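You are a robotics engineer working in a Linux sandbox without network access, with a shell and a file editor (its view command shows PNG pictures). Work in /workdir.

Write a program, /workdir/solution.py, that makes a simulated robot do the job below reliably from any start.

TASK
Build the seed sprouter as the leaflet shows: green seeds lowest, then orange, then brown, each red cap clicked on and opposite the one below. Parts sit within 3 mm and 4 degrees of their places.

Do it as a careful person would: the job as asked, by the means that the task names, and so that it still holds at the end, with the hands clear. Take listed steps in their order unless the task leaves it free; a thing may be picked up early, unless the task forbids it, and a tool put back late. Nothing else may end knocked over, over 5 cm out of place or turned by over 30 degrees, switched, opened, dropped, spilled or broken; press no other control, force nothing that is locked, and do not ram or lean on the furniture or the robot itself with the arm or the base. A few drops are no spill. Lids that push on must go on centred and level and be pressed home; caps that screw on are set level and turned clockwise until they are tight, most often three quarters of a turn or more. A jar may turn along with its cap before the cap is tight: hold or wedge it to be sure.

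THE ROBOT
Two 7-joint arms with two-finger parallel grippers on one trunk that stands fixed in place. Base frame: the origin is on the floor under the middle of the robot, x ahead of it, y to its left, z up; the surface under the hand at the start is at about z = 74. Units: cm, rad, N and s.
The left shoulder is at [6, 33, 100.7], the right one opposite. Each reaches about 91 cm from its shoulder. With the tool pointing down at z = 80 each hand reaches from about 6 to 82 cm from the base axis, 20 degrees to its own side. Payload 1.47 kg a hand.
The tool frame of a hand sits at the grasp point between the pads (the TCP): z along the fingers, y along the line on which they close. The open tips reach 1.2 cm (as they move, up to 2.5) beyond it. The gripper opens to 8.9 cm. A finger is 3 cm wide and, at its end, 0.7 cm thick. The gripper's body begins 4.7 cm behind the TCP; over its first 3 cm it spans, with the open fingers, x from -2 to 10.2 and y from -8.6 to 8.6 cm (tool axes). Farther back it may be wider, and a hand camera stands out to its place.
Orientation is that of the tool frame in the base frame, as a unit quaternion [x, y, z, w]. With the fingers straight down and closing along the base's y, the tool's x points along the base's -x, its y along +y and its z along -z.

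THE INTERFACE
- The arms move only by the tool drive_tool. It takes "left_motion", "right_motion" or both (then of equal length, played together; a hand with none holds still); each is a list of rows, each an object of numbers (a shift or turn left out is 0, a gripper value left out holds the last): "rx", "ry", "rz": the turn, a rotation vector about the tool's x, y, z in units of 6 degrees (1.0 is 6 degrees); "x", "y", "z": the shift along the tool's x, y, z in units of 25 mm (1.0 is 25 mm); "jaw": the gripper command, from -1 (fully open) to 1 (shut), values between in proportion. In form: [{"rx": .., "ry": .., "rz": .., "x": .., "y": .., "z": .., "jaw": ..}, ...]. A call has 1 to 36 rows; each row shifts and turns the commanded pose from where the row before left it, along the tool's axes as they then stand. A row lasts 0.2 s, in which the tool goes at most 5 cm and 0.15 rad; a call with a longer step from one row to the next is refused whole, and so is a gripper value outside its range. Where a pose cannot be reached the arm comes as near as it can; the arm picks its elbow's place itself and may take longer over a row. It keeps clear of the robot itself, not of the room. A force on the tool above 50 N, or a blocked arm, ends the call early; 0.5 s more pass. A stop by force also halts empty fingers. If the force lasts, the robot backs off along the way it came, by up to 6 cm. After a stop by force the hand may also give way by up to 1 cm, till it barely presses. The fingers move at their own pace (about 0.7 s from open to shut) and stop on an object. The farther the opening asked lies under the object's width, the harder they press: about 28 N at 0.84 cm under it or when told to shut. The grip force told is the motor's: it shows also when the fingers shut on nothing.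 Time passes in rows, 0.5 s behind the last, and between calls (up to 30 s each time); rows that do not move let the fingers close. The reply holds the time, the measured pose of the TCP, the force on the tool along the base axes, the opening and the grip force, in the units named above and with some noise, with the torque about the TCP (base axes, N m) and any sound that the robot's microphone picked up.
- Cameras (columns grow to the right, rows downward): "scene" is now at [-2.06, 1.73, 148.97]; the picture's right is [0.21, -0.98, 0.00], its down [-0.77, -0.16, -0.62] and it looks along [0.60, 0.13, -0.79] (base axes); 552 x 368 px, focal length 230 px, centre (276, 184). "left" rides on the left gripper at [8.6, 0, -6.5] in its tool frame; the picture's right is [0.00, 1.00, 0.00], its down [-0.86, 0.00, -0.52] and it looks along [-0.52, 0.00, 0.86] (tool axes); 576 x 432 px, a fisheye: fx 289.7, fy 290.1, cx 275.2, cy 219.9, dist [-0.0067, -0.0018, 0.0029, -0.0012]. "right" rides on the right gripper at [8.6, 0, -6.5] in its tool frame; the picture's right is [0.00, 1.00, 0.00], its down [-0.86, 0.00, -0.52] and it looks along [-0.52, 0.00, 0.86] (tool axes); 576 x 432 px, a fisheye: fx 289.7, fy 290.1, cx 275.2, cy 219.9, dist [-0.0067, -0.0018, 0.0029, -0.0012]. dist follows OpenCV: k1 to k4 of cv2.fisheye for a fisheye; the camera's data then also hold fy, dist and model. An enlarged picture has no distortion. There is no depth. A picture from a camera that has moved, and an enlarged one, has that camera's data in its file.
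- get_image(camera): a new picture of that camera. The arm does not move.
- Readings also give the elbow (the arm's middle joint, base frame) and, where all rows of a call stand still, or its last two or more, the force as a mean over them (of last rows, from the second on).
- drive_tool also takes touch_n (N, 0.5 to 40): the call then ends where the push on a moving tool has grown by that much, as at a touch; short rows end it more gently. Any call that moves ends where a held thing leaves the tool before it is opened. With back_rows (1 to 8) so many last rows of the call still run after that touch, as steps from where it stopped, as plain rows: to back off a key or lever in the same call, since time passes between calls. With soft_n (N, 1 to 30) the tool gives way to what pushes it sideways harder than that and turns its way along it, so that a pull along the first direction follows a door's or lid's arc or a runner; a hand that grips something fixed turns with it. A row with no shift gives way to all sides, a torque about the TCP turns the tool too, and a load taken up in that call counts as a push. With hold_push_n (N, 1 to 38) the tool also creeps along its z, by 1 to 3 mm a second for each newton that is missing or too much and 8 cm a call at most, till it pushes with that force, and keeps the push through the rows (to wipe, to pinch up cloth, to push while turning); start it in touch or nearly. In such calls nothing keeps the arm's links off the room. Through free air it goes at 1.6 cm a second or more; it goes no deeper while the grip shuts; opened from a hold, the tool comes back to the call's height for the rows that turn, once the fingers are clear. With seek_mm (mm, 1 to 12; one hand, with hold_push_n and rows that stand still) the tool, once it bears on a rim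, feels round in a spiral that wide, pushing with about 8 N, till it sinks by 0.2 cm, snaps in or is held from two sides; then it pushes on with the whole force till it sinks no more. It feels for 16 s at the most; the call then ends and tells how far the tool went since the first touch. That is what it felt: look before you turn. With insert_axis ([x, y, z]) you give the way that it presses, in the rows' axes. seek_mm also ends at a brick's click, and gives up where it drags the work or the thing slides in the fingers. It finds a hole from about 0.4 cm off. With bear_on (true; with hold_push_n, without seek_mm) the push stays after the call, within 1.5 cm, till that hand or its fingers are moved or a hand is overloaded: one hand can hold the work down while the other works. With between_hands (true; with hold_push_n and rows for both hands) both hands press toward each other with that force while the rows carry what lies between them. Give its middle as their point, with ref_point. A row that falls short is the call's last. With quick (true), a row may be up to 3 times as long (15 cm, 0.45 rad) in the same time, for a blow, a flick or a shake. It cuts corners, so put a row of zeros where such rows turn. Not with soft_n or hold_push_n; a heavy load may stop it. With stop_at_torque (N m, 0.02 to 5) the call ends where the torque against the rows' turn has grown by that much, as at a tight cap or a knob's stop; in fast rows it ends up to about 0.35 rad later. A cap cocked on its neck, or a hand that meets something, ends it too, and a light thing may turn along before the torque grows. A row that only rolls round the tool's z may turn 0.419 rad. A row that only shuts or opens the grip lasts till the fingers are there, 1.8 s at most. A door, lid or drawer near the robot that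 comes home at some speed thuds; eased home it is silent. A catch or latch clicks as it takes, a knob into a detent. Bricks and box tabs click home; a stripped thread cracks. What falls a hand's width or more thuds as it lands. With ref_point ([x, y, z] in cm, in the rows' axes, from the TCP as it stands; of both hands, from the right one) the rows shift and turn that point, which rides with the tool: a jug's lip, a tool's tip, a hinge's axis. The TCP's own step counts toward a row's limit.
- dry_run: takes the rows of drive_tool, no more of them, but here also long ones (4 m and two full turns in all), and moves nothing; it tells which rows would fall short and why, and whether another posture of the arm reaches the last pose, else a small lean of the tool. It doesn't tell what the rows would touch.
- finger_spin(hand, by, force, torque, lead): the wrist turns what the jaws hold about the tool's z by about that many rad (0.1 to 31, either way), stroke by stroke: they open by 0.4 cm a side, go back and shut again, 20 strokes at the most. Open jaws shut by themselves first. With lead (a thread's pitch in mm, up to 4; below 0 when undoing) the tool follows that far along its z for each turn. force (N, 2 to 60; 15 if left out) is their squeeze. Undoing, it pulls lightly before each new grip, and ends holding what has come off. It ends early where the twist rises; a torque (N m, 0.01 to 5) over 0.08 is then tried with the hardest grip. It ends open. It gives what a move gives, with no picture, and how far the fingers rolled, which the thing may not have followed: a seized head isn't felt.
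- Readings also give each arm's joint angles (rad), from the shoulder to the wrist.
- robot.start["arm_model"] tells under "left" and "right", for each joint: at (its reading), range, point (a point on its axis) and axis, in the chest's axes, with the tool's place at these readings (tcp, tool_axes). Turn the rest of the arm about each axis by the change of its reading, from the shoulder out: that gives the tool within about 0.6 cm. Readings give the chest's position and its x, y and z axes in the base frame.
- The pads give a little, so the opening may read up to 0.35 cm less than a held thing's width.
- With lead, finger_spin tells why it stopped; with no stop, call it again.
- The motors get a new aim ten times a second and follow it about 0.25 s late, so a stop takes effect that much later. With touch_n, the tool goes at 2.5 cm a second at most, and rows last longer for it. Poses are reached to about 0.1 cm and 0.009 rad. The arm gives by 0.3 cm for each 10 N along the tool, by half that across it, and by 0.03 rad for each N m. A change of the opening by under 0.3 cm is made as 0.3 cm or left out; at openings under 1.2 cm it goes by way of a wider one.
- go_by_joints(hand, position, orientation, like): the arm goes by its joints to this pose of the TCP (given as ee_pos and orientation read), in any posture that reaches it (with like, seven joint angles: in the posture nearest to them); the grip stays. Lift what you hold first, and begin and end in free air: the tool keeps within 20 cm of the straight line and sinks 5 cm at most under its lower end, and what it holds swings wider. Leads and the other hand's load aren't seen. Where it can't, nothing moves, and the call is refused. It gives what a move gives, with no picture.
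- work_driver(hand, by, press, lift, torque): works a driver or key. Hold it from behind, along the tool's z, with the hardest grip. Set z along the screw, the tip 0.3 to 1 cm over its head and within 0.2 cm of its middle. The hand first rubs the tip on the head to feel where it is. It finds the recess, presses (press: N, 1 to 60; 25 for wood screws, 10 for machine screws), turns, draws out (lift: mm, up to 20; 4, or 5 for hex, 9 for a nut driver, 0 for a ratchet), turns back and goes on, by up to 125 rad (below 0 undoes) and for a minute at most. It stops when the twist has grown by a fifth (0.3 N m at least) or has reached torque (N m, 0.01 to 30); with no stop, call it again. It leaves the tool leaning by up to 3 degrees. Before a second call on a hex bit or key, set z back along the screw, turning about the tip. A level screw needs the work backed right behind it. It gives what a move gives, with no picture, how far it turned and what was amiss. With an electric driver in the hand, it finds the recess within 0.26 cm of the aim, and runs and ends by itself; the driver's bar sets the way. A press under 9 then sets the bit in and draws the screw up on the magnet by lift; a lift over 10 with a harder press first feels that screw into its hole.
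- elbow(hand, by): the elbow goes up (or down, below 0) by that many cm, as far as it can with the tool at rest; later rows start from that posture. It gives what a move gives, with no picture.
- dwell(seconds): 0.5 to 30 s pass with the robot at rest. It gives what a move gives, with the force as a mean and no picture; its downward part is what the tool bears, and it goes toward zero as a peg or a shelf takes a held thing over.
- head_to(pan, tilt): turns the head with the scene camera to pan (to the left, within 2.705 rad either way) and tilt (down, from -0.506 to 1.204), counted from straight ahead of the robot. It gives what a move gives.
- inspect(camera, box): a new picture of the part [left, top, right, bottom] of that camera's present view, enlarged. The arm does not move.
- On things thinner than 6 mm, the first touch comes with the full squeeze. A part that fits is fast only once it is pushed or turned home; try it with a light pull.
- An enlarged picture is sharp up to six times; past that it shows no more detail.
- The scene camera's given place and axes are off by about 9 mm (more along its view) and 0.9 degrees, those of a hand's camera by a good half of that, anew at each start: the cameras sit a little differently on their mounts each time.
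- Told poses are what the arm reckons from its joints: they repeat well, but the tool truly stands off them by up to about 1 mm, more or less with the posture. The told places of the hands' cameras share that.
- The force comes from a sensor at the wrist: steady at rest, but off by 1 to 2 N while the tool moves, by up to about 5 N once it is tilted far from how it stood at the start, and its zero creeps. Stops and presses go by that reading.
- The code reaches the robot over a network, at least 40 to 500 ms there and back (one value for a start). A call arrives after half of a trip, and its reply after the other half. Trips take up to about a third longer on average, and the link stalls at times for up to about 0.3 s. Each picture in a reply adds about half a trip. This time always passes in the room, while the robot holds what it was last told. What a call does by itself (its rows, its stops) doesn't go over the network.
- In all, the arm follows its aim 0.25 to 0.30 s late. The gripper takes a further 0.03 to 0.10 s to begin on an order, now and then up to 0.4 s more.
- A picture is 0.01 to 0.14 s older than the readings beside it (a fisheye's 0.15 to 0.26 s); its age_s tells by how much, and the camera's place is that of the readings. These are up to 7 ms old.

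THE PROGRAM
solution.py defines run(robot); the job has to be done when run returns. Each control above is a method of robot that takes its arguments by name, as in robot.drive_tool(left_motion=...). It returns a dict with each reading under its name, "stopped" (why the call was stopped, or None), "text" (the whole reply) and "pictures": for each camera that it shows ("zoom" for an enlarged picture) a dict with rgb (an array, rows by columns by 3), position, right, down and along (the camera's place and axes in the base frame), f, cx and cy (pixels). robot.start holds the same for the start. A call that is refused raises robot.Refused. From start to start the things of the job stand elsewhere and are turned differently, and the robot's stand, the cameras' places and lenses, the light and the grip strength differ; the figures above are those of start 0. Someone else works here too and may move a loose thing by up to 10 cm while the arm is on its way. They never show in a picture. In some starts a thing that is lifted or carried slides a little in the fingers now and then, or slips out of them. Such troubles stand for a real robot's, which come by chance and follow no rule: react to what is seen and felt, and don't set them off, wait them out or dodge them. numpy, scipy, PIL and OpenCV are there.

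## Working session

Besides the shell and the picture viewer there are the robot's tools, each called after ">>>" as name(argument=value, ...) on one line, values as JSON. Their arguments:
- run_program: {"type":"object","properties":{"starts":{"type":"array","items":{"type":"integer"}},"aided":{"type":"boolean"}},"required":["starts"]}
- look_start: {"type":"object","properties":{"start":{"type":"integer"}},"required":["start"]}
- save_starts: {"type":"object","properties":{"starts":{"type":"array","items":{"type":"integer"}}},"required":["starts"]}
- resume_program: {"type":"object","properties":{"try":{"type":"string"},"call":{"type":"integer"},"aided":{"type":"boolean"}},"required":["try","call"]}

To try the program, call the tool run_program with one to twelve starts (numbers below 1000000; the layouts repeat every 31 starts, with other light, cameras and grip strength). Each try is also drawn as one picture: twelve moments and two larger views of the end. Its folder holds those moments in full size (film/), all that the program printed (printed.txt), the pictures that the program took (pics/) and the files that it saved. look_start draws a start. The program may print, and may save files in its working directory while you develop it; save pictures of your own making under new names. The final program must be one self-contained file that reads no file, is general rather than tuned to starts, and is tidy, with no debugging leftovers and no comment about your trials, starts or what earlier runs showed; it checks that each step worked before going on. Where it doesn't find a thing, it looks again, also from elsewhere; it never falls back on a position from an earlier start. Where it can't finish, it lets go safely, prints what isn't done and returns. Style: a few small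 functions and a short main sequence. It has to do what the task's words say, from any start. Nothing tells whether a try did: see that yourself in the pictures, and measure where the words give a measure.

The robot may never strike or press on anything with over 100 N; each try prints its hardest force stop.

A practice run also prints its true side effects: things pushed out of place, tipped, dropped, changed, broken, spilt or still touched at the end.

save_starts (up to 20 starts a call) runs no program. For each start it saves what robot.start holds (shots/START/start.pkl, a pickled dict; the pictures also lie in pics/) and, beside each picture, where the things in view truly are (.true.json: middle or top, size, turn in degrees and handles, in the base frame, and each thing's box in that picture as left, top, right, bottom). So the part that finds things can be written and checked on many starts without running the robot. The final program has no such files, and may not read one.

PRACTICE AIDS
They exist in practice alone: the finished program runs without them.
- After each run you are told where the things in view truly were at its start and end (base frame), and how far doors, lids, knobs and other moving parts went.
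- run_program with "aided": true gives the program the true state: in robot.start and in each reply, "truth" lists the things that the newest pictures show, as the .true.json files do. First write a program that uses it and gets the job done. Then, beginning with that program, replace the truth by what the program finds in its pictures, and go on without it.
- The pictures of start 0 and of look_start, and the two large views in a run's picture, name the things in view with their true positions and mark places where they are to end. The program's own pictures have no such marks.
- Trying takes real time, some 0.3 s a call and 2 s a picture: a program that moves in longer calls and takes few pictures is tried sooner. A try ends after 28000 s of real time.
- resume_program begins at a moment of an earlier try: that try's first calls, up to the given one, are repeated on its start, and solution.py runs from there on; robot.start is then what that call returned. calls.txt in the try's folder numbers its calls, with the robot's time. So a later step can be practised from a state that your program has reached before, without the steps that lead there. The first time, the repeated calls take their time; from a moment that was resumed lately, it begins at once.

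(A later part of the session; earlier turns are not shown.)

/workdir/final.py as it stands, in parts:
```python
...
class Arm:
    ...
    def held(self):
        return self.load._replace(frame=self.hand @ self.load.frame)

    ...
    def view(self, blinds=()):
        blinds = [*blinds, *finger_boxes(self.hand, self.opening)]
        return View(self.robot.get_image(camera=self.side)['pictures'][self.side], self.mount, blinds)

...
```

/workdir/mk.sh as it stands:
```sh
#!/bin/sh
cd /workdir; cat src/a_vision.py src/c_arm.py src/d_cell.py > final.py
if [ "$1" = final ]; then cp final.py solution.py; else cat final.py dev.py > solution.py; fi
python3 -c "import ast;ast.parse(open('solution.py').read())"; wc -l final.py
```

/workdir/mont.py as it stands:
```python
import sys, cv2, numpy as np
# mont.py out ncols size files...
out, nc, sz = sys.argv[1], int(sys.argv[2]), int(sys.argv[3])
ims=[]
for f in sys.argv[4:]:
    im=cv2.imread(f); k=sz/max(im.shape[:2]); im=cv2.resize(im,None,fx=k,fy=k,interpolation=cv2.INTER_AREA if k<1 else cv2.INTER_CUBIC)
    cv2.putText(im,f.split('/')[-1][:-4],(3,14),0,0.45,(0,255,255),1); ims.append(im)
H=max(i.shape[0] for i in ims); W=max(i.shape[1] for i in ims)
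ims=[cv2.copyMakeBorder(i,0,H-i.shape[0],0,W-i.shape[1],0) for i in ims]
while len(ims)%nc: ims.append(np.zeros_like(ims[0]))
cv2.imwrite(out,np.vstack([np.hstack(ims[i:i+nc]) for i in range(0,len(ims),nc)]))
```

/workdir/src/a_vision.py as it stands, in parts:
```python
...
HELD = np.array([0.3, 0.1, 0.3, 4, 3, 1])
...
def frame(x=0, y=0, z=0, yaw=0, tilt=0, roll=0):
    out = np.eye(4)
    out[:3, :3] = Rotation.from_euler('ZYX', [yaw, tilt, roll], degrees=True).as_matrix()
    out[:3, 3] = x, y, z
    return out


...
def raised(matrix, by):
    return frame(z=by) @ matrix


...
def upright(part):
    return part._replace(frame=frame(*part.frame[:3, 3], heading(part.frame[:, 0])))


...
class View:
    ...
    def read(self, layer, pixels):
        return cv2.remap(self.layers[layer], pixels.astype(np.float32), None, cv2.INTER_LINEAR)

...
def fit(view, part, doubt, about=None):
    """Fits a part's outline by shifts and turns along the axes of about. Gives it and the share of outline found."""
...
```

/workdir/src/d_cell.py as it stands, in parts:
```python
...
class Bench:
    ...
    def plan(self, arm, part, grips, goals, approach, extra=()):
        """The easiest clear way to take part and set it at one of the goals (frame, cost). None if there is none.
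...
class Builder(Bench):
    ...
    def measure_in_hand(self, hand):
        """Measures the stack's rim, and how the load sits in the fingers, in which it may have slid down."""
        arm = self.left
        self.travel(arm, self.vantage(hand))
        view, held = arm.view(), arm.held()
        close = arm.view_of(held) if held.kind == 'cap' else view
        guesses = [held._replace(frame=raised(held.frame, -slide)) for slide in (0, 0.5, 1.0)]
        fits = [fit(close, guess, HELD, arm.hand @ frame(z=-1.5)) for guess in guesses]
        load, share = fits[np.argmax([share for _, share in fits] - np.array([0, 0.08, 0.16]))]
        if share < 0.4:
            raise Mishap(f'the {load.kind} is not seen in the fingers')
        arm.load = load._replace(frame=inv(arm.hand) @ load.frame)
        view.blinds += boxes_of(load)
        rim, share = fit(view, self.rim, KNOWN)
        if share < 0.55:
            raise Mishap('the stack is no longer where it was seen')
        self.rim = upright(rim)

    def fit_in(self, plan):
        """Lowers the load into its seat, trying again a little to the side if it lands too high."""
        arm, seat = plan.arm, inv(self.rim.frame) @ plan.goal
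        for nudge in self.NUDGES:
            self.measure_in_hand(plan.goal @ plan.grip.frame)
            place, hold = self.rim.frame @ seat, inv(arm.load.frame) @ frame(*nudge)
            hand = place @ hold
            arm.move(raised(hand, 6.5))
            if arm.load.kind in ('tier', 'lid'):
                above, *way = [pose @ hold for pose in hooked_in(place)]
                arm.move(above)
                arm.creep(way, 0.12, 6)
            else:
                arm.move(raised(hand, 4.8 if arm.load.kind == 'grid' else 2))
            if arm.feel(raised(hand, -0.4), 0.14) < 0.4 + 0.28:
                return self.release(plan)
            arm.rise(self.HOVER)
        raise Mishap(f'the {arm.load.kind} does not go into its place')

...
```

View /workdir/a.png

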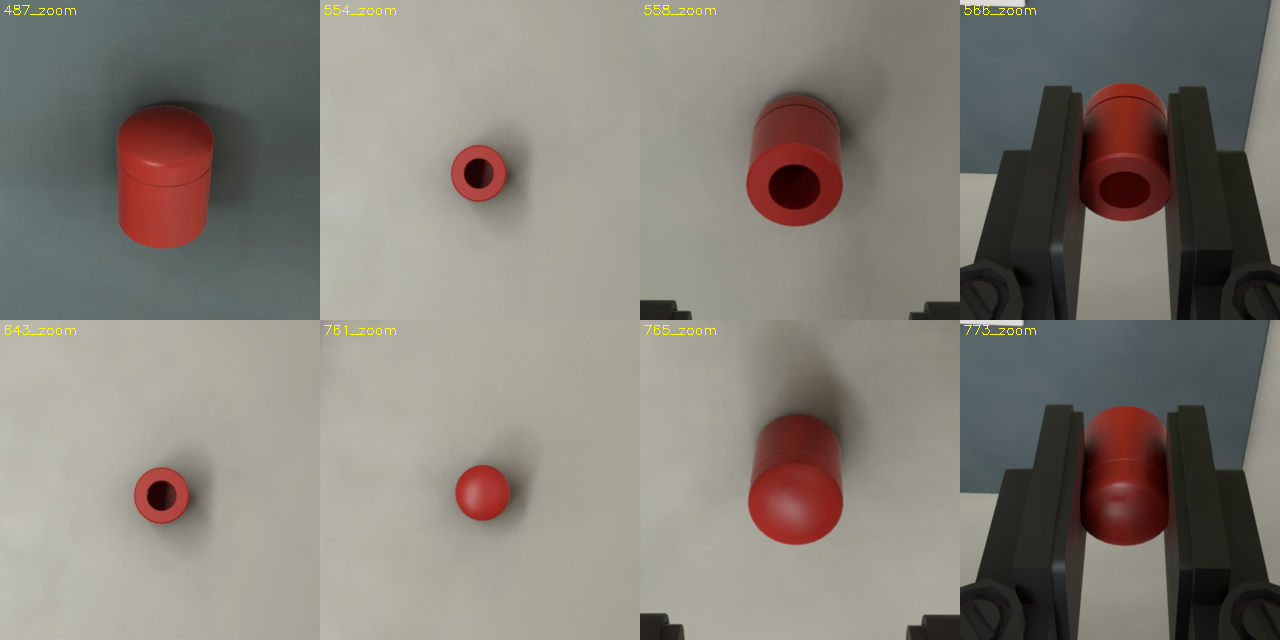

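```bash
cd /workdir && python3 - <<'EOF'
def sub(s, a, b):
    assert s.count(a) == 1, (s.count(a), a)
    return s.replace(a, b)
p='src/d_cell.py'; s=open(p).read()
s=sub(s,'''        """Measures the stack's rim, and how the load sits in the fingers, in which it may have slid down."""''',
'''        """Measures the stack's rim. Gives the load's frame in the hand, in which it may have slid."""''')
s=sub(s,'''        guesses = [held._replace(frame=raised(held.frame, -slide)) for slide in (0, 0.5, 1.0)]
        fits = [fit(close, guess, HELD, arm.hand @ frame(z=-1.5)) for guess in guesses]
        load, share = fits[np.argmax([share for _, share in fits] - np.array([0, 0.08, 0.16]))]
''','''        slides = np.array([0, 0.5, 1, 1.5] if held.kind == 'tier' else [0])
        fits = [fit(close, held._replace(frame=raised(held.frame, -slide)), HELD, arm.hand @ frame(z=-1.5))
                for slide in slides]
        load, share = fits[np.argmax([share for _, share in fits] - 0.16 * slides)]
''')
s=sub(s,'''        arm.load = load._replace(frame=inv(arm.hand) @ load.frame)
        view.blinds''','''        view.blinds''')
s=sub(s,'''        self.rim = upright(rim)

    def fit_in''','''        self.rim = upright(rim)
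        return inv(arm.hand) @ load.frame

    def fit_in''')
s=sub(s,'''            self.measure_in_hand(plan.goal @ plan.grip.frame)
            place, hold = self.rim.frame @ seat, inv(arm.load.frame) @ frame(*nudge)
''','''            hold = inv(self.measure_in_hand(plan.goal @ plan.grip.frame)) @ frame(*nudge)
            place = self.rim.frame @ seat
''')
open(p,'w').write(s)
EOF
./mk.sh; cat e4.py; awk '$1>=217 && $1<=260' runs/014_start12/log.txt | cut -c1-170; python3 vz.py 1 576 runs/014_start12/fit0243_grid_K.pkl; cp a.png b.png; python3 mont.py a.png 2 576 runs/014_start11/pics/894_right.png $(ls runs/014_start12/pics/*left.png | awk -F/ '$4+0>=255' | head -1)
```

```text
1005 final.py
exec(open('ev.py').read())
COL={'bean':'green','lent':'orange','radi':'brown'}
def work(s):
    log=[];st=dict(n=0,faced=0,unfaced=0,caps=0)
    for T,tag,side,v in views(s):
        if tag=='cap':
            ts=[t for k,t in truth_parts(T) if k=='cap']; t=min(ts,key=lambda t:apart(t['centre'],v.eye))
            g=Part('cap',frame(t['centre'][0]+.4,t['centre'][1]-.3,74.4))
            ways = [frame()] + [frame(yaw=yaw, tilt=90) for yaw in range(0, 360, 60)]
            t0=time.time(); r=[fit(v,g._replace(frame=frame(*middle(g)) @ way @ frame(z=-1.2)),LOOSE*[1,1,1,8,1,1]) for way in ways]
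            r.sort(key=lambda x:-x[1]); c=r[0][0]
            oth=max(x[1] for x in r if x[0].frame[:3,2]@c.frame[:3,2]<0.8)
            log.append(f"{s} cap d={np.round(middle(c)-t['centre'],2)} lean {lean(c.frame):.0f}/{t['tilt']} yaw {(heading(c.frame[:,2])-t['yaw']+180)%360-180:.0f} share {r[0][1]:.2f} other {oth:.2f} {time.time()-t0:.1f}s")
            continue
        for kind in ('tier','grid','lid','bowl'):
            got=set()
            for p in find_squares(v,kind,74 if kind=='bowl' else 74.8):
                t=match(T,p); st['n']+=1
                if not t: log.append(f'{s} {tag} FALSE {kind} {np.round(pose_of(p.frame),1)}'); continue
                got.add(id(t))
                if kind=='grid' and p.seeds!=COL[t['name'][:4]]: log.append(f'{s} {tag} COLOUR {t["name"]} {p.seeds} {apart(middle(p),v.eye):.0f}')
                if kind in('grid','tier'):
                    f=faced(v,p)
                    if f is None:
                        st['unfaced']+=1
                        if apart(middle(p),v.eye)<10: log.append(f'{s} {tag} unfaced {kind} {apart(middle(p),v.eye):.0f}')
                    elif abs((heading(f.frame[:,0])-t['yaw']+180)%360-180)>10: log.append(f'{s} {tag} FACING {kind} {apart(middle(p),v.eye):.0f}')
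                    else: st['faced']+=1
            for k,t in truth_parts(T):
                c=np.array(t['centre'])
                if k==kind and id(t) not in got and apart(c,v.eye)<21 and v.sees(c+ring(8,0)).mean()>0.9: log.append(f"{s} {tag} miss {t['name']} {apart(c,v.eye):.0f}")
        cs=find_caps(v,74.4); ts=[np.array(t['centre']) for k,t in truth_parts(T) if k=='cap']
        for c in cs:
            st['caps']+=1
            if min(apart(middle(c),t) for t in ts)>2: log.append(f'{s} {tag} FALSE cap {np.round(middle(c),1)}')
        for t in ts:
            if apart(t,v.eye)<21 and v.sees(t+ring(1.5,0)).all() and not any(apart(middle(c),t)<2 for c in cs): log.append(f'{s} {tag} miss cap {apart(t,v.eye):.0f}')
    return '\n'.join(log+[str(st)])
if __name__=='__main__':
    t=time.time(); print('\n'.join(Pool(2).map(work,STARTS))); print(time.time()-t)
 217   ~ drive_tool stopped in row 7 (left hand): the held thing left the tool
 217   !! MISHAP fit_in the grid slipped out of the fingers
 222  < inspect = None
 225   < scan [70.66 -2.04 76.02] = (left, view) c59,-17 go71,-2 gb73,-21 c40,0 l65,32 t65,50 t48,45
 225  < study = grid:orange(70.61 -2.05 76.06 | -80.6 0.1 -0.3) err[-0.09 -0.05 -0.04] 0.4 tt0
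 229   < scan [ 73.42 -20.73  75.99] = (right, view) c59,-16 gb73,-21 go71,-2 c40,0 l65,32 t65,50 t48,45
 229  < study = None
 233  < scan (56, 46) = (left, view) t65,50 t48,45 l65,32 c59,-16 gb73,-21 go71,-2 c40,0
 236  < scan (56, 16) = (left, view) c40,1 gg54,1 l65,32 t65,50 t48,45 c59,-16 gb73,-21 go71,-2
 239   < scan [53.89  1.21 76.1 ] = (left, view) c40,1 go71,-2 gg54,1 l65,32 t65,50 t48,45 c59,-16 gb73,-21
 239  < study = grid:green(54.22 0.84 74.21 | -89.9 0.3 0.5) err[ 0.22 -0.46 -1.89] 0.1 tt0
 240  < plan = left grip[  0.    0.    3.3 180.    0.    0. ] goal[ 57.6  12.9  78.5 -90.    0.    0. ]
 243   fit KNOWN grid:green(54.21 1.50 75.20 | -90.0 0.4 0.5) err[ 0.21  0.2  -0.9 ] 0.0 tt0 share 0.80 step [-0.01  0.66  0.99 -0.12 -0.01  0.05]
 246   < feel [54.2  1.5 77.2 90.  -0.4 -0.5] = 0.52 off [0.05 0.  ] F [0.1 0.  0.3]
 251   fit HELD grid:green(57.51 24.21 94.05 | -90.2 -0.3 -0.5) err[-0.09 -0.09  0.05] -0.2 tt1 share 0.88 step [-0.28  0.06  0.95 -0.25  0.42  0.13]
 251   fit KNOWN tier(57.58 12.88 80.16 | -90.1 -0.0 -0.0) err[-0.12 -0.12 -0.04] -0.1 tt0 share 1.00 step [ 0.    0.01  0.04 -0.11  0.   -0.  ]
 255   < feel [57.6 13.2 81.2 90.2 -0.4 -0.2] 0.14 = 0.42 off [0.04 0.  ] F [ 0.  -0.1  0.5]
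 260  < inspect = grid:green(57.59 12.94 79.85 | -89.9 0.0 -0.1) err[-0.11 -0.06 -0.05] 0.1 tt0
 260 > install tier None
```

View /workdir/b.png

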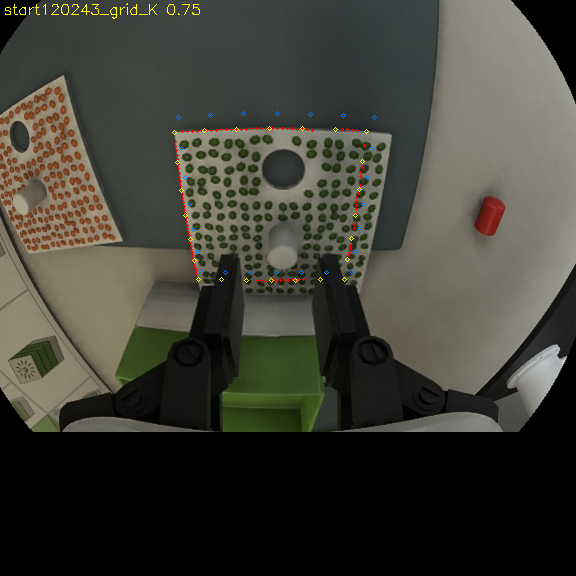

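View /workdir/a.png

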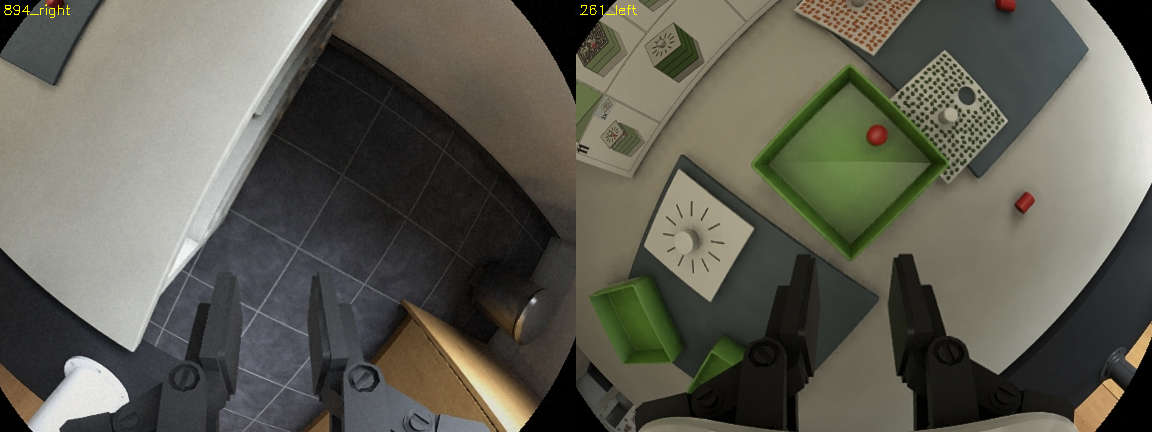

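```bash
cd /workdir && cat mk.sh && wc -l src/*.py && cat src/a_vision.py
```

```text
#!/bin/sh
cd /workdir; cat src/a_vision.py src/c_arm.py src/d_cell.py > final.py
if [ "$1" = final ]; then cp final.py solution.py; else cat final.py dev.py > solution.py; fi
python3 -c "import ast;ast.parse(open('solution.py').read())"; wc -l final.py
  413 src/a_vision.py
  147 src/c_arm.py
  445 src/d_cell.py
 1005 total
"""Builds the seed sprouter on its drip bowl: three times tier, cap and grid, then the lid.

The left hand does all the fitting. What it cannot fit as it lies is first set down afresh by
either hand: far parts are brought nearer and lying caps are stood upright.

Lengths are in cm, angles in degrees. A part's frame sits in the middle of its underside, with x
toward its stem or hole. A hand's frame sits at the TCP, with z up the wrist and x away from the
camera. A box is a frame with a low and a high corner in it.
"""
from collections import namedtuple
from contextlib import suppress
from itertools import product

import cv2
import numpy as np
from numpy.linalg import inv, norm
from scipy.ndimage import binary_fill_holes, gaussian_filter1d, median_filter
from scipy.optimize import least_squares
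from scipy.spatial.transform import Rotation

Part = namedtuple('Part', 'kind frame seeds', defaults=[None])
# skirt and edge are the heights of the outline on the sides turned to and away from the camera.
Shape = namedtuple('Shape', 'colour size skirt edge height')
SHAPES = {'bowl': Shape('white', 12.0, 4.38, 4.38, 4.5),
          'tier': Shape('green', 12.05, 0.65, 4.42, 4.6),
          'grid': Shape('white', 11.12, 0.3, 0.3, 2.6),
          'lid': Shape('white', 12.0, 0.88, 0.88, 3.2),
          'cap': Shape('red', 1.8, 0.0, 2.3, 2.4)}
CAP_PROFILE = [(0.83, 0), (0.895, 0.06), (0.895, 2.11), (0.83, 2.2), (0.52, 2.35), (0.3, 2.39), (0, 2.4)]
TABLE, BOARD = 74.0, 74.8
FOOT = 0.6                  # depth to which a tier or the lid plugs into the rim below
FLOOR = 0.72                # height of a tier's floor
STEM, STEM_TOP = 3.4, 2.23  # the stem's distance from the middle, and its height
TIP = 2.5                   # reach of nearly shut fingers beyond the TCP
CAMERA = np.array([-8.6, 0, 6.5])
CAMERA_AXES = np.array([[0, 1, 0], [0.855, 0, 0.518], [0.518, 0, -0.855]])
SIGHT = 23                  # radius round the camera's foot in which things are told apart

# Doubt in a pose (x, y, z, yaw, tilt, roll) before it is fitted to a picture.
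LOOSE = np.array([3, 3, 0.7, 8, 1.5, 1.5])
KNOWN = np.array([0.3, 0.3, 0.3, 3, 0.3, 0.3])
HELD = np.array([0.3, 0.1, 0.3, 4, 3, 1])


class Mishap(Exception):
    """Something did not go as planned."""


# ---------------------------------------------------------------- geometry

def frame(x=0, y=0, z=0, yaw=0, tilt=0, roll=0):
    out = np.eye(4)
    out[:3, :3] = Rotation.from_euler('ZYX', [yaw, tilt, roll], degrees=True).as_matrix()
    out[:3, 3] = x, y, z
    return out


def pose_of(matrix):
    return np.r_[matrix[:3, 3], Rotation.from_matrix(matrix[:3, :3]).as_euler('ZYX', degrees=True)]


def apply(matrix, points):
    return np.asarray(points, float) @ matrix[:3, :3].T + matrix[:3, 3]


def raised(matrix, by):
    return frame(z=by) @ matrix


def heading(vector):
    return np.degrees(np.arctan2(vector[1], vector[0]))


def lean(matrix):
    return np.degrees(np.arccos(np.clip(matrix[2, 2], -1, 1)))


def middle(part):
    return apply(part.frame, [0, 0, SHAPES[part.kind].height / 2])


def upright(part):
    return part._replace(frame=frame(*part.frame[:3, 3], heading(part.frame[:, 0])))


def nearest_turn(part, like):
    """The square part, with its frame turned by quarters to face as like does."""
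    turns = [part.frame @ frame(yaw=90 * k) for k in range(4)]
    return part._replace(frame=max(turns, key=lambda turn: turn[:, 0] @ like.frame[:, 0]))


def apart(a, b):
    return norm(np.subtract(a[:2], b[:2]))


def ring(radius, z, count=24):
    angle = np.arange(count) * 2 * np.pi / count
    return np.c_[radius * np.cos(angle), radius * np.sin(angle), np.full(count, z)]


def sheet(xs, ys, z):
    x, y = np.meshgrid(xs, ys)
    return np.stack([x, y, np.full_like(x, z, float)], -1)


def block(matrix, half, low, high):
    return matrix, np.array([-half, -half, low]), np.array([half, half, high])


def boxes_of(part):
    """A part's body, and the knob of a grid or lid."""
    shape = SHAPES[part.kind]
    return [block(part.frame, shape.size / 2, 0, shape.edge + 0.15), block(part.frame, 0.9, 0, shape.height)]


def finger_boxes(hand, opening):
    boxes = [(hand, np.array([-2, -opening / 2 - 4.5, 4.6]), np.array([2, opening / 2 + 4.5, 12]))]
    for (thick, low, high), side in product([(0.9, -TIP, 0), (1.6, -0.5, 2.5), (4.5, 1.8, 4.7)], (1, -1)):
        near, far = sorted([side * opening / 2, side * (opening / 2 + thick)])
        boxes.append((hand, np.array([-1.5, near, low]), np.array([1.5, far, high])))
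    return boxes


def points_in(boxes):
    spans = [[np.linspace(a, b, int((b - a) / 1.6) + 2) for a, b in zip(low, high)] for _, low, high in boxes]
    return np.vstack([apply(box[0], list(product(*span))) for box, span in zip(boxes, spans)])


def gap(points, boxes):
    """The least distance between points and boxes; below 0 where they overlap."""
    least = np.inf
    for matrix, low, high in boxes:
        local = apply(inv(matrix), points)
        beyond = np.maximum(low - local, local - high)
        least = min(least, np.min(norm(np.maximum(beyond, 0), axis=-1) + np.minimum(beyond.max(-1), 0)))
    return least


def hides(box, eye, points):
    start = apply(inv(box[0]), eye)
    ray = apply(inv(box[0]), points) - start + 1e-9
    a, b = (box[1] - 0.2 - start) / ray, (box[2] + 0.2 - start) / ray
    return np.maximum(np.minimum(a, b).max(-1), 0) < np.minimum(np.maximum(a, b).min(-1), 1)


# ---------------------------------------------------------------- pictures

class View:
    """A hand camera's picture. mount: how the camera sits off its told place. blinds: boxes in the way."""

    def __init__(self, picture, mount, blinds=()):
        self.picture, self.mount, self.blinds = picture, mount, blinds
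        self.axes = np.array([picture['right'], picture['down'], picture['along']], float)
        self.place = np.array(picture['position'], float)
        self.eye = self.place + mount[:3] @ self.axes
        rgb = picture['rgb'].astype(np.float32)
        r, g, b = np.moveaxis(rgb, -1, 0)
        self.layers = {'rgb': rgb, 'green': (2 * g - r - b) / 6, 'white': (r + g + 2 * b) / 4,
                       'red': 100 * blur((r - g) / (r + g + 16), 1)}

    def project(self, points, mount=None):
        mount, pic = self.mount if mount is None else mount, self.picture
        turn = Rotation.from_rotvec(mount[3:], degrees=True).as_matrix()
        ray = ((points - self.place) @ self.axes.T - mount[:3]) @ turn
        if pic.get('model') == 'fisheye':
            radius = np.hypot(ray[..., 0], ray[..., 1]) + 1e-9
            angle = np.arctan2(radius, ray[..., 2])
            scale = angle * np.polyval([*pic['dist'][::-1], 1], np.minimum(angle, 1.2) ** 2) / radius
        else:
            scale = 1 / np.maximum(ray[..., 2], 1e-3)
        return ray[..., :2] * scale[..., None] * [pic['f'], pic.get('fy', pic['f'])] + [pic['cx'], pic['cy']]

    def sees(self, points):
        pixel, ray = self.project(points), points - self.eye
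        inside = np.all((pixel > 2) & (pixel < np.array(self.layers['red'].shape[::-1]) - 3), -1)
        inside &= ray @ self.axes[2] > 0.53 * norm(ray, axis=-1)
        for box in self.blinds:
            inside &= ~hides(box, self.eye, points)
        return inside

    def read(self, layer, pixels):
        return cv2.remap(self.layers[layer], pixels.astype(np.float32), None, cv2.INTER_LINEAR)

    def sample(self, layer, points):
        return self.read(layer, self.project(points))

    def pixel_size(self, point):
        return norm(point - self.eye) / self.picture['f']

    def ground(self, z, half=SIGHT + 7, cell=0.25):
        """A square sheet of points at height z round the camera's foot."""
        axis = np.arange(-half, half + 0.01, cell)
        return sheet(self.eye[0] + axis, self.eye[1] + axis, z)


def blur(image, sigma):
    return cv2.GaussianBlur(image, (0, 0), sigma)


def soften(residual, softness):
    """Residuals whose squares grow only slowly beyond softness, so that stray ones do little harm."""
    return np.sign(residual) * softness * np.sqrt(np.log1p((residual / softness) ** 2))


def trace_side(view, part, quarter, reach):
    """The straight edge near one side of an outline: model points, pixels, normals, samples in view."""
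    shape, turn = SHAPES[part.kind], frame(yaw=90 * quarter)
    side, along, half = part.frame @ turn, np.linspace(-0.45, 0.45, 36) * shape.size, shape.size / 2
    height = shape.skirt if apply(inv(side), view.eye)[0] > half else shape.edge
    model = sheet([half], along, height)[:, 0]
    step = view.pixel_size(apply(side, model[18])) / 3
    count = int(reach / step) + 9
    strip = sheet(half + np.arange(-count, count + 1) * step, along, height)
    nearby = [view.sample(shape.colour, apply(side, strip + [0, d, 0])) for d in np.linspace(-0.4, 0.4, 7)]
    profile = np.sort(nearby, 0)[-2:].mean(0)   # leaves out the seeds
    seen = view.sees(apply(side, strip))
    fall = (np.roll(profile, 2, 1) - np.roll(profile, -2, 1)) * np.roll(seen, 4, 1) * np.roll(seen, -4, 1)
    ends, rows = np.arange(8, 2 * count - 7, 1 + count // 40), np.arange(len(along))[:, None]
    lines = np.rint(np.linspace(*np.meshgrid(ends, ends), len(along))).astype(int).reshape(len(along), -1)
    score = (fall / (abs(fall) + 10))[rows, lines].sum(0)
    line = lines[:, np.argmax(score * (1 - 0.3 * (abs(lines - count) / count).mean(0)))]
    peak = line - 4 + fall[rows, line[:, None] + np.arange(-4, 5)].argmax(1)
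    before, top, after = fall[rows, peak[:, None] + [-2, 0, 2]].T
    shift = np.clip((before - after) / np.minimum(before - 2 * top + after, -1e-6), -1.5, 1.5)
    found = model + np.outer((peak + shift - count) * step, [1, 0, 0])
    pixels = view.project(apply(side, found))
    tangent = view.project(apply(side, found + [0, 0.1, 0])) - pixels
    normals = tangent[:, ::-1] * [1, -1] / norm(tangent, axis=1, keepdims=True)
    good = (median_filter(fall[rows[:, 0], line], 9) > 2) & (top > 2) & (abs(peak - line) < 4)
    return apply(turn, model)[good], pixels[good], normals[good], seen[rows[:, 0], line]


def trace_cap(view, cap, reach):
    """As trace_side, for the whole outline of a cap in an enlarged picture."""
    model = np.vstack([ring(radius, z, 48) for radius, z in CAP_PROFILE])
    pixels = view.project(apply(cap.frame, model))
    hull = cv2.convexHull(pixels.astype(np.float32), returnPoints=False)[:, 0]
    hull = np.append(hull, hull[0])
    run = np.append(0, np.cumsum(norm(np.diff(pixels[hull], axis=0), axis=1)))
    model = np.transpose([np.interp(np.arange(72) * run[-1] / 72, run, axis) for axis in model[hull].T])
    pixels = view.project(apply(cap.frame, model))
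    tangent = np.roll(pixels, -1, 0) - np.roll(pixels, 1, 0)
    normals = tangent[:, ::-1] * [1, -1] / norm(tangent, axis=1, keepdims=True)
    span = reach / view.pixel_size(middle(cap)) + 7
    probes = pixels[:, None] + np.arange(-span, span, 0.5)[:, None] * normals[:, None]
    fall = -gaussian_filter1d(view.read('red', probes), 3, order=1)
    good = fall.max(1) > 0.8
    return model[good], probes[np.arange(72), fall.argmax(1)][good], normals[good] / 3, np.ones(72)


def trace(view, part, reach):
    if part.kind == 'cap':
        return trace_cap(view, part, reach)
    return [np.concatenate(column) for column in zip(*(trace_side(view, part, k, reach) for k in range(4)))]


def misfit(view, edges, matrix, mount=None):
    return ((view.project(apply(matrix, edges[0]), mount) - edges[1]) * edges[2]).sum(1)


def fit(view, part, doubt, about=None):
    """Fits a part's outline by shifts and turns along the axes of about. Gives it and the share of outline found."""
    about, step, fitted = frame(*middle(part)) if about is None else about, np.zeros(6), part

    def moved(step):
        return about @ frame(*step) @ inv(about) @ part.frame
    for reach, softness in ((0.8, 3.0), (0.4, 2.0), (0.15, 1.0), (0.02, 0.5)):
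        edges = trace(view, fitted, reach)
        if len(edges[0]) < 25:
            return part, 0.0
        step = least_squares(lambda s: np.r_[soften(misfit(view, edges, moved(s)), softness), s / doubt],
                             step, x_scale=doubt, max_nfev=15).x
        fitted = part._replace(frame=moved(step))
    return fitted, (abs(misfit(view, edges, fitted.frame)) < 0.8).sum() / max(edges[3].sum(), 45)


def slopes_of(view, layer, points):
    """Direction of the edges in a top view, as vectors of at most unit length."""
    slope = np.dstack(np.gradient(blur(view.sample(layer, points), 0.8))[::-1])
    return (slope * (view.sees(points) / (norm(slope, axis=-1) + 1.5))[..., None]).astype(np.float32)


def square_guesses(view, kind, base, half):
    """Places at height base where the view shows a square outline of this kind's size."""
    shape, ground = SHAPES[kind], view.ground(base, half)
    slopes = [slopes_of(view, shape.colour, ground + [0, 0, z]) for z in (shape.skirt, shape.edge)]
    size, cells = ground.shape[:2], shape.size / 0.25
    facing = np.arange(size[0]) > size[0] / 2
    best, best_yaw = np.full(size, -1, np.float32), np.zeros(size)
    for yaw in range(0, 90, 3):
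        sides = []
        for quarter in range(4):
            warp = cv2.getRotationMatrix2D(((size[0] - 1) / 2,) * 2, yaw + 90 * quarter, 1)
            low, high = (cv2.warpAffine(cv2.transform(slope, warp[:1, :2]), warp, size) for slope in slopes)
            band = cv2.dilate(cv2.blur(np.where(facing, low, high), (1, int(0.9 * cells) | 1)), np.ones((1, 3)))
            sides.append(cv2.warpAffine(np.roll(band, round(cells / 2), 1), cv2.invertAffineTransform(warp), size))
        score = 0.7 * np.mean(sides, 0) + 0.3 * np.min(sides, 0)
        best_yaw[score > best], best = yaw, np.maximum(score, best)
    peaks = np.argwhere((best > 0.3) & (best == cv2.dilate(best, np.ones((17, 17)))))
    peaks = sorted(map(tuple, peaks), key=lambda peak: -best[peak])[:7]
    return [Part(kind, frame(*ground[peak], best_yaw[peak])) for peak in peaks]


def greenness(rgb):
    return np.mean(rgb[..., 1] > 1.1 * rgb[..., ::2].max(-1))


def looks_like(view, part):
    """What an outline holds: (kind, colour of the seeds)."""
    edge, axis = SHAPES[part.kind].edge, np.arange(-5, 5.01, 0.125)
    points, radius = apply(part.frame, sheet(axis, axis, edge)), np.hypot(*np.meshgrid(axis, axis))
    seen, rgb = view.sees(points), view.sample('rgb', points)
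    across = sheet([5.45, 5.86, 6.3], axis, edge)
    rims = np.array([view.sample('rgb', apply(part.frame @ frame(yaw=90 * k), across)) for k in range(4)])
    if seen.mean() < 0.6:
        return None, None
    if greenness(rgb[seen]) > 0.8 or part.kind == 'tier' and greenness(rims[:, :, 1]) > 0.7:
        return 'tier', None
    grey = rgb.mean(-1) + 1
    if np.median(abs(grey / blur(grey, 3) - 1)[seen & (radius > 4.4)]) > 0.055:
        inside = rgb[seen & (radius > 4.6)]
        tones = np.array_split(inside[np.argsort(inside[:, 1])], 4)
        red_loss, green_loss, _ = 1 - tones[0].mean(0) / tones[-1].mean(0)
        return 'grid', ('green' if red_loss > green_loss else 'brown' if red_loss > 0.76 * green_loss else 'orange')
    spokes = view.sample('white', apply(part.frame, [ring(r, edge, 120) for r in (3.0, 3.4, 3.8)]))
    spokes = np.median(spokes.mean(0).reshape(12, 10), 0)
    if spokes[[9, 0, 1]].min() < 0.8 * spokes[3:8].mean():
        return 'lid', None
    ridged = [np.median(rim[:, 1] / rim[:, ::2].max(1)) > 1.05 for rim in rims @ [0.25, 0.25, 0.5] + 1]
    return ('bowl' if sum(ridged) >= 3 else None), None


def outlines(view, kind, base, half):
    """The outlines of one kind's size at about the height base, the plainest first."""
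    fitted = [fit(view, guess, LOOSE) for guess in square_guesses(view, kind, base, half)]
    return [part for part, share in sorted(fitted, key=lambda pair: -pair[1])
            if share > 0.6 and abs(part.frame[2, 3] - base) < 2 and apart(middle(part), view.eye) < half - 7]


def find_squares(view, kind, base, half=SIGHT + 7):
    found = []
    for part in outlines(view, kind, base, half):
        seen, seeds = looks_like(view, part)
        if seen == kind and all(apart(middle(part), middle(other)) > 9 for other in found):
            found.append(part._replace(seeds=seeds))
    return found


def find_caps(view, base, half=SIGHT):
    """Rough places of cap-sized red patches at about the height base."""
    points = view.ground(base + 1, half, 0.125)
    r, g, b = cv2.split(view.sample('rgb', points))
    mask = (r - g - 1.5 * np.maximum(g - b, 0) > 0.3 * r + 4) & view.sees(points)
    count, labels = cv2.connectedComponents(cv2.erode(binary_fill_holes(mask).astype(np.uint8), np.ones((5, 5))))
    patches = [points[labels == label] for label in range(1, count)]
    return [Part('cap', frame(*patch.mean(0)[:2], base)) for patch in patches if 0.6 < len(patch) / 64 < 9]


def cap_pose(view, guess):
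    """Whether a cap stands, lies or is upside down, and which way its dome points. None if it is no cap."""
    ways = [frame()] + [frame(yaw=yaw, tilt=90) for yaw in range(0, 360, 45)]
    tries = [guess._replace(frame=frame(*middle(guess)) @ way @ frame(z=-1.2)) for way in ways]
    cap, share = max((fit(view, cap, LOOSE * [1, 1, 1, 8, 1, 1]) for cap in tries), key=lambda pair: pair[1])
    bore, brim = view.sample('rgb', apply(cap.frame, [ring(0.25, 2.4), ring(0.68, 2.3)]))[..., 0].mean(1)
    if lean(cap.frame) < 45 and bore < 0.75 * brim:
        cap = cap._replace(frame=cap.frame @ frame(z=2.4, tilt=180))
    return cap if share > 0.6 else None


def kerbs_by(view, cap):
    """The edge of a board, which is bluer than the table, as a box, if the cap lies on the table beside one."""
    offsets = np.array([ring(radius, 0, 90) for radius in np.arange(0.8, 5, 0.1)])
    rgb = blur(view.sample('rgb', offsets + [*middle(cap)[:2], BOARD]), 1) + 1
    blueness, light = rgb[..., 2] / rgb[..., 0], rgb[..., 1] > np.percentile(rgb[..., 1], 75)
    board = offsets[blueness > 1.14 * np.median(blueness[light])]
    if middle(cap)[2] > BOARD + 0.45 or len(board) < 100:
        return []
    toward = frame(*middle(cap)[:2], TABLE, heading(board.mean(0)))
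    return [(toward, np.array([np.percentile(board @ toward[:3, 0], 1) - 0.35, -4, -5]), np.array([6, 4, 0.7]))]


def faced(view, part):
    """The part with its x turned toward its stem or hole. None if the view does not show it plainly."""
    if part.kind not in ('tier', 'grid'):
        return part
    turns = [part.frame @ frame(yaw=90 * k) for k in range(4)]
    axis, height = np.linspace(-0.6, 0.6, 17), STEM_TOP if part.kind == 'tier' else SHAPES['grid'].edge
    patches = [view.sample('rgb', apply(turn, sheet(STEM + axis, axis, height))).mean(-1) + 1 for turn in turns]
    grain = np.array([np.std(blur(patch, 1) - blur(patch, 4)) / patch.mean() for patch in patches]) + 0.003
    marks = grain if part.kind == 'tier' else 1 / grain
    return part._replace(frame=turns[marks.argmax()]) if marks.max() > 1.5 * np.sort(marks)[-2] else None


def bare_spots(view, radius):
    """Points with nothing but one even surface within radius, each with its brightness."""
    points = view.ground(TABLE, SIGHT, 0.5)
    tone = np.log(blur(view.sample('rgb', points), 0.8) + 10)
    even = (norm(np.gradient(tone, axis=(0, 1)), axis=0).max(-1) < 0.05) & view.sees(points)
    room = cv2.distanceTransform(np.pad(even, 1).astype(np.uint8), cv2.DIST_L2, 5)[1:-1, 1:-1] * 0.5
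    return [(points[i, j], np.exp(tone[i, j].mean()) / 255)
            for i, j in np.argwhere(room > radius) if i % 5 == 0 and j % 5 == 0]


def solve_mount(sightings):
    """The camera's mount that makes several (view, part) of one square part agree. None if none does."""
    edges, first = [trace(view, part, 0.02) for view, part in sightings], sightings[0][1].frame

    def errors(x):
        return np.concatenate([misfit(view, found, first @ frame(*x[6:]), x[:6])
                               for (view, _), found in zip(sightings, edges)])
    rough = least_squares(lambda x: np.r_[errors(x), x], np.zeros(12)).x
    fine = least_squares(lambda x: np.r_[soften(errors(x), 0.5), x], rough).x
    return fine[:6] if np.percentile(abs(errors(fine)), 80) < 0.8 else None
```

```bash
cd /workdir && cat src/c_arm.py
```

```text
# ---------------------------------------------------------------- arms

class Arm:
    FLIP = np.array([-1, 1, -1])                        # between the hand's axes and the tool's
    POSTURE = [0.4, -0.5, -0.4, 2.4, -0.2, 1.3, -1.3]   # joints with the elbow up, far from their limits

    def __init__(self, robot, side):
        self.robot, self.side, self.sign = robot, side, 1 if side == 'left' else -1
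        model = robot.start['arm_model'][side]
        self.shoulder, self.limits = np.add(model['point'][0], robot.start['chest position']), np.array(model['range'])
        self.home = frame(33, self.sign * 45, 104, self.sign * 120)
        self.mount, self.load, self.snapped = np.zeros(6), None, False   # load: a part in the hand's frame
        self.read(robot.start)

    def read(self, reply):
        self.hand = frame(*reply[self.side + '_ee_pos'])
        self.hand[:3, :3] = Rotation.from_quat(reply[self.side + '_orientation']).as_matrix() * self.FLIP
        self.opening, self.joints = reply[self.side + '_opening'], np.array(reply[self.side + '_joint angles'])
        self.force = np.array(reply.get(self.side + '_mean force', reply[self.side + '_wrist_force']))
        self.snapped |= any('heard' in line and 'snap' in line for line in reply['text'].splitlines())
        return reply['stopped']

    def held(self):
        return self.load._replace(frame=self.hand @ self.load.frame)

    def body(self, opening):
        """Points of the fingers, camera, wrist and load, in the hand's frame."""
        bulk = [(frame(), np.array([-11, -3, 4.7]), np.array([0, 3, 11])), block(frame(), 5, 8, 18)]
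        return points_in(finger_boxes(frame(), opening) + bulk + (boxes_of(self.load) if self.load else []))

    def twist(self, hand):
        """The hand's yaw from the line shoulder to hand, counted the way the wrist can turn."""
        twist = self.sign * (heading(hand[:2, 0]) - heading(hand[:2, 3] - self.shoulder[:2]))
        mid = 180 + (np.degrees(self.joints[6]) if hand is self.hand else 3)
        return (twist - mid + 180) % 360 + mid - 180

    def strain(self, hand):
        """How awkward a pose is: under 1 is easy, infinite is out of reach."""
        x, y, z = apply(inv(hand), self.shoulder)
        span, twist = np.hypot(z - 24.7, np.hypot(x, y) - 7.6), self.twist(hand)
        if not (20 < span < 63.8 and 25 < twist < 345):
            return np.inf
        return ((span - 44) / 16) ** 4 + ((twist - 180) / 135) ** 4

    def path(self, goals, step, turn):
        hands = []
        for start, goal in zip([self.hand, *goals], goals):
            ends = [pose_of(start), pose_of(goal)]
            for pose, hand in zip(ends, (start, goal)):
                pose[3] = heading(hand[:2, 3] - self.shoulder[:2]) + self.sign * self.twist(hand)
            change = ends[1] - ends[0]
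            count = int(max(norm(change[:3]) / step, norm(change[3:]) / turn)) + 1
            hands += [frame(*pose) for pose in np.linspace(*ends, count + 1)[1:]]
        return hands

    def rows(self, hands):
        rows = []
        for here, there in zip([self.hand, *hands], hands):
            delta = inv(here) @ there
            spin = Rotation.from_matrix(delta[:3, :3]).as_rotvec(degrees=True)
            numbers = np.r_[delta[:3, 3] * self.FLIP / 2.5, spin * self.FLIP / 6]
            rows.append(dict(zip(('x', 'y', 'z', 'rx', 'ry', 'rz'), numbers.tolist())))
        return rows

    def drive(self, rows, **options):
        """Plays the rows. Gives the reason if they were stopped."""
        for first in range(0, len(rows), 36):
            stopped = self.read(self.robot.drive_tool(**{self.side + '_motion': rows[first:first + 36]}, **options))
            if stopped and self.load and 'left the tool' in stopped:
                lost, self.load = self.load, None
                raise Mishap(f'the {lost.kind} slipped out of the fingers')
            if stopped:
                return stopped

    def move(self, *goals):
        """Goes through the goals and comes to rest at the last."""
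        for way in (goals, goals[-1:], goals[-1:]):
            stopped = self.drive(self.rows(self.path(way, 3.0, 6.5)) + [{}] * 2)
            if stopped:
                raise Mishap(f'the {self.side} arm was stopped: {stopped}')
            if np.abs(self.hand - goals[-1]).max() < 0.3:
                return
        raise Mishap(f'the {self.side} arm fell short')

    def creep(self, goals, step, force):
        return self.drive(self.rows(self.path(goals, step, 1.0)), touch_n=force)

    def feel(self, goal, step=0.2, force=3.5):
        """Goes slowly down toward goal until it touches twice at the same height. Gives the height left to go."""
        for _ in range(4):
            height = self.hand[2, 3]
            if not self.creep([goal], step, force) or height - self.hand[2, 3] < 0.25:
                break
        return self.hand[2, 3] - goal[2, 3]

    def rise(self, by):
        self.drive(self.rows(self.path([raised(self.hand, 1), raised(self.hand, by)], 1.0, 2.0)) + [{}])

    def set_jaws(self, opening):
        self.drive([{'jaw': 1 - 2 * opening / 8.9}])

    def can_follow(self, *goals):
        try:
            reply = self.robot.dry_run(**{self.side + '_motion': self.rows(self.path(goals, 25, 60))})
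        except self.robot.Refused:
            return False
        return not any('fall short' in key for key in reply)

    def is_cramped(self):
        """Whether the wrist has flipped over or a joint of the shoulder is near its end."""
        return self.joints[5] < 0 or np.abs(self.limits - self.joints[:, None])[:3].min() < 0.5

    def relax(self):
        """At home, brings the joints back to their easy posture."""
        if np.abs(self.joints - self.POSTURE).max() > 0.8:
            turn = Rotation.from_matrix(self.home[:3, :3] * self.FLIP).as_quat()
            with suppress(self.robot.Refused):
                self.read(self.robot.go_by_joints(hand=self.side, position=self.home[:3, 3].tolist(),
                                                  orientation=turn.tolist(), like=self.POSTURE))

    def view(self, blinds=()):
        blinds = [*blinds, *finger_boxes(self.hand, self.opening)]
        return View(self.robot.get_image(camera=self.side)['pictures'][self.side], self.mount, blinds)

    def view_of(self, part):
        """A picture to fit part to: an enlarged one for a cap."""
        if part.kind != 'cap':
            return self.view()
        lens = dict(self.robot.start['pictures'][self.side], position=apply(self.hand, CAMERA))
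        lens['right'], lens['down'], lens['along'] = CAMERA_AXES @ self.hand[:3, :3].T
        aim = View(lens, self.mount)
        half = max(3 / aim.pixel_size(middle(part)), 48)
        pixel = np.clip(aim.project(middle(part)), half, np.array(lens['rgb'].shape[1::-1]) - half)
        box = [int(edge) for edge in (*(pixel - half), *(pixel + half))]
        return View(self.robot.inspect(camera=self.side, box=box)['pictures']['zoom'], self.mount)

    def lookout(self, eye, tilt, twist):
        """A hand pose with about this twist that puts the camera at eye, or as near to it as the arm gets."""
        for back in range(0, 30, 4):
            place = eye + np.r_[(self.shoulder - eye)[:2] * back / apart(eye, self.shoulder), 0]
            hands = [frame(*place, yaw, tilt) @ frame(*-CAMERA) for yaw in range(0, 360, 15)]
            for hand in sorted(hands, key=lambda h: self.strain(h) + abs(self.twist(h) - twist) / 60)[:3]:
                if np.isfinite(self.strain(hand)) and self.can_follow(hand):
                    return hand
        raise Mishap(f'the {self.side} camera cannot be brought there')
```

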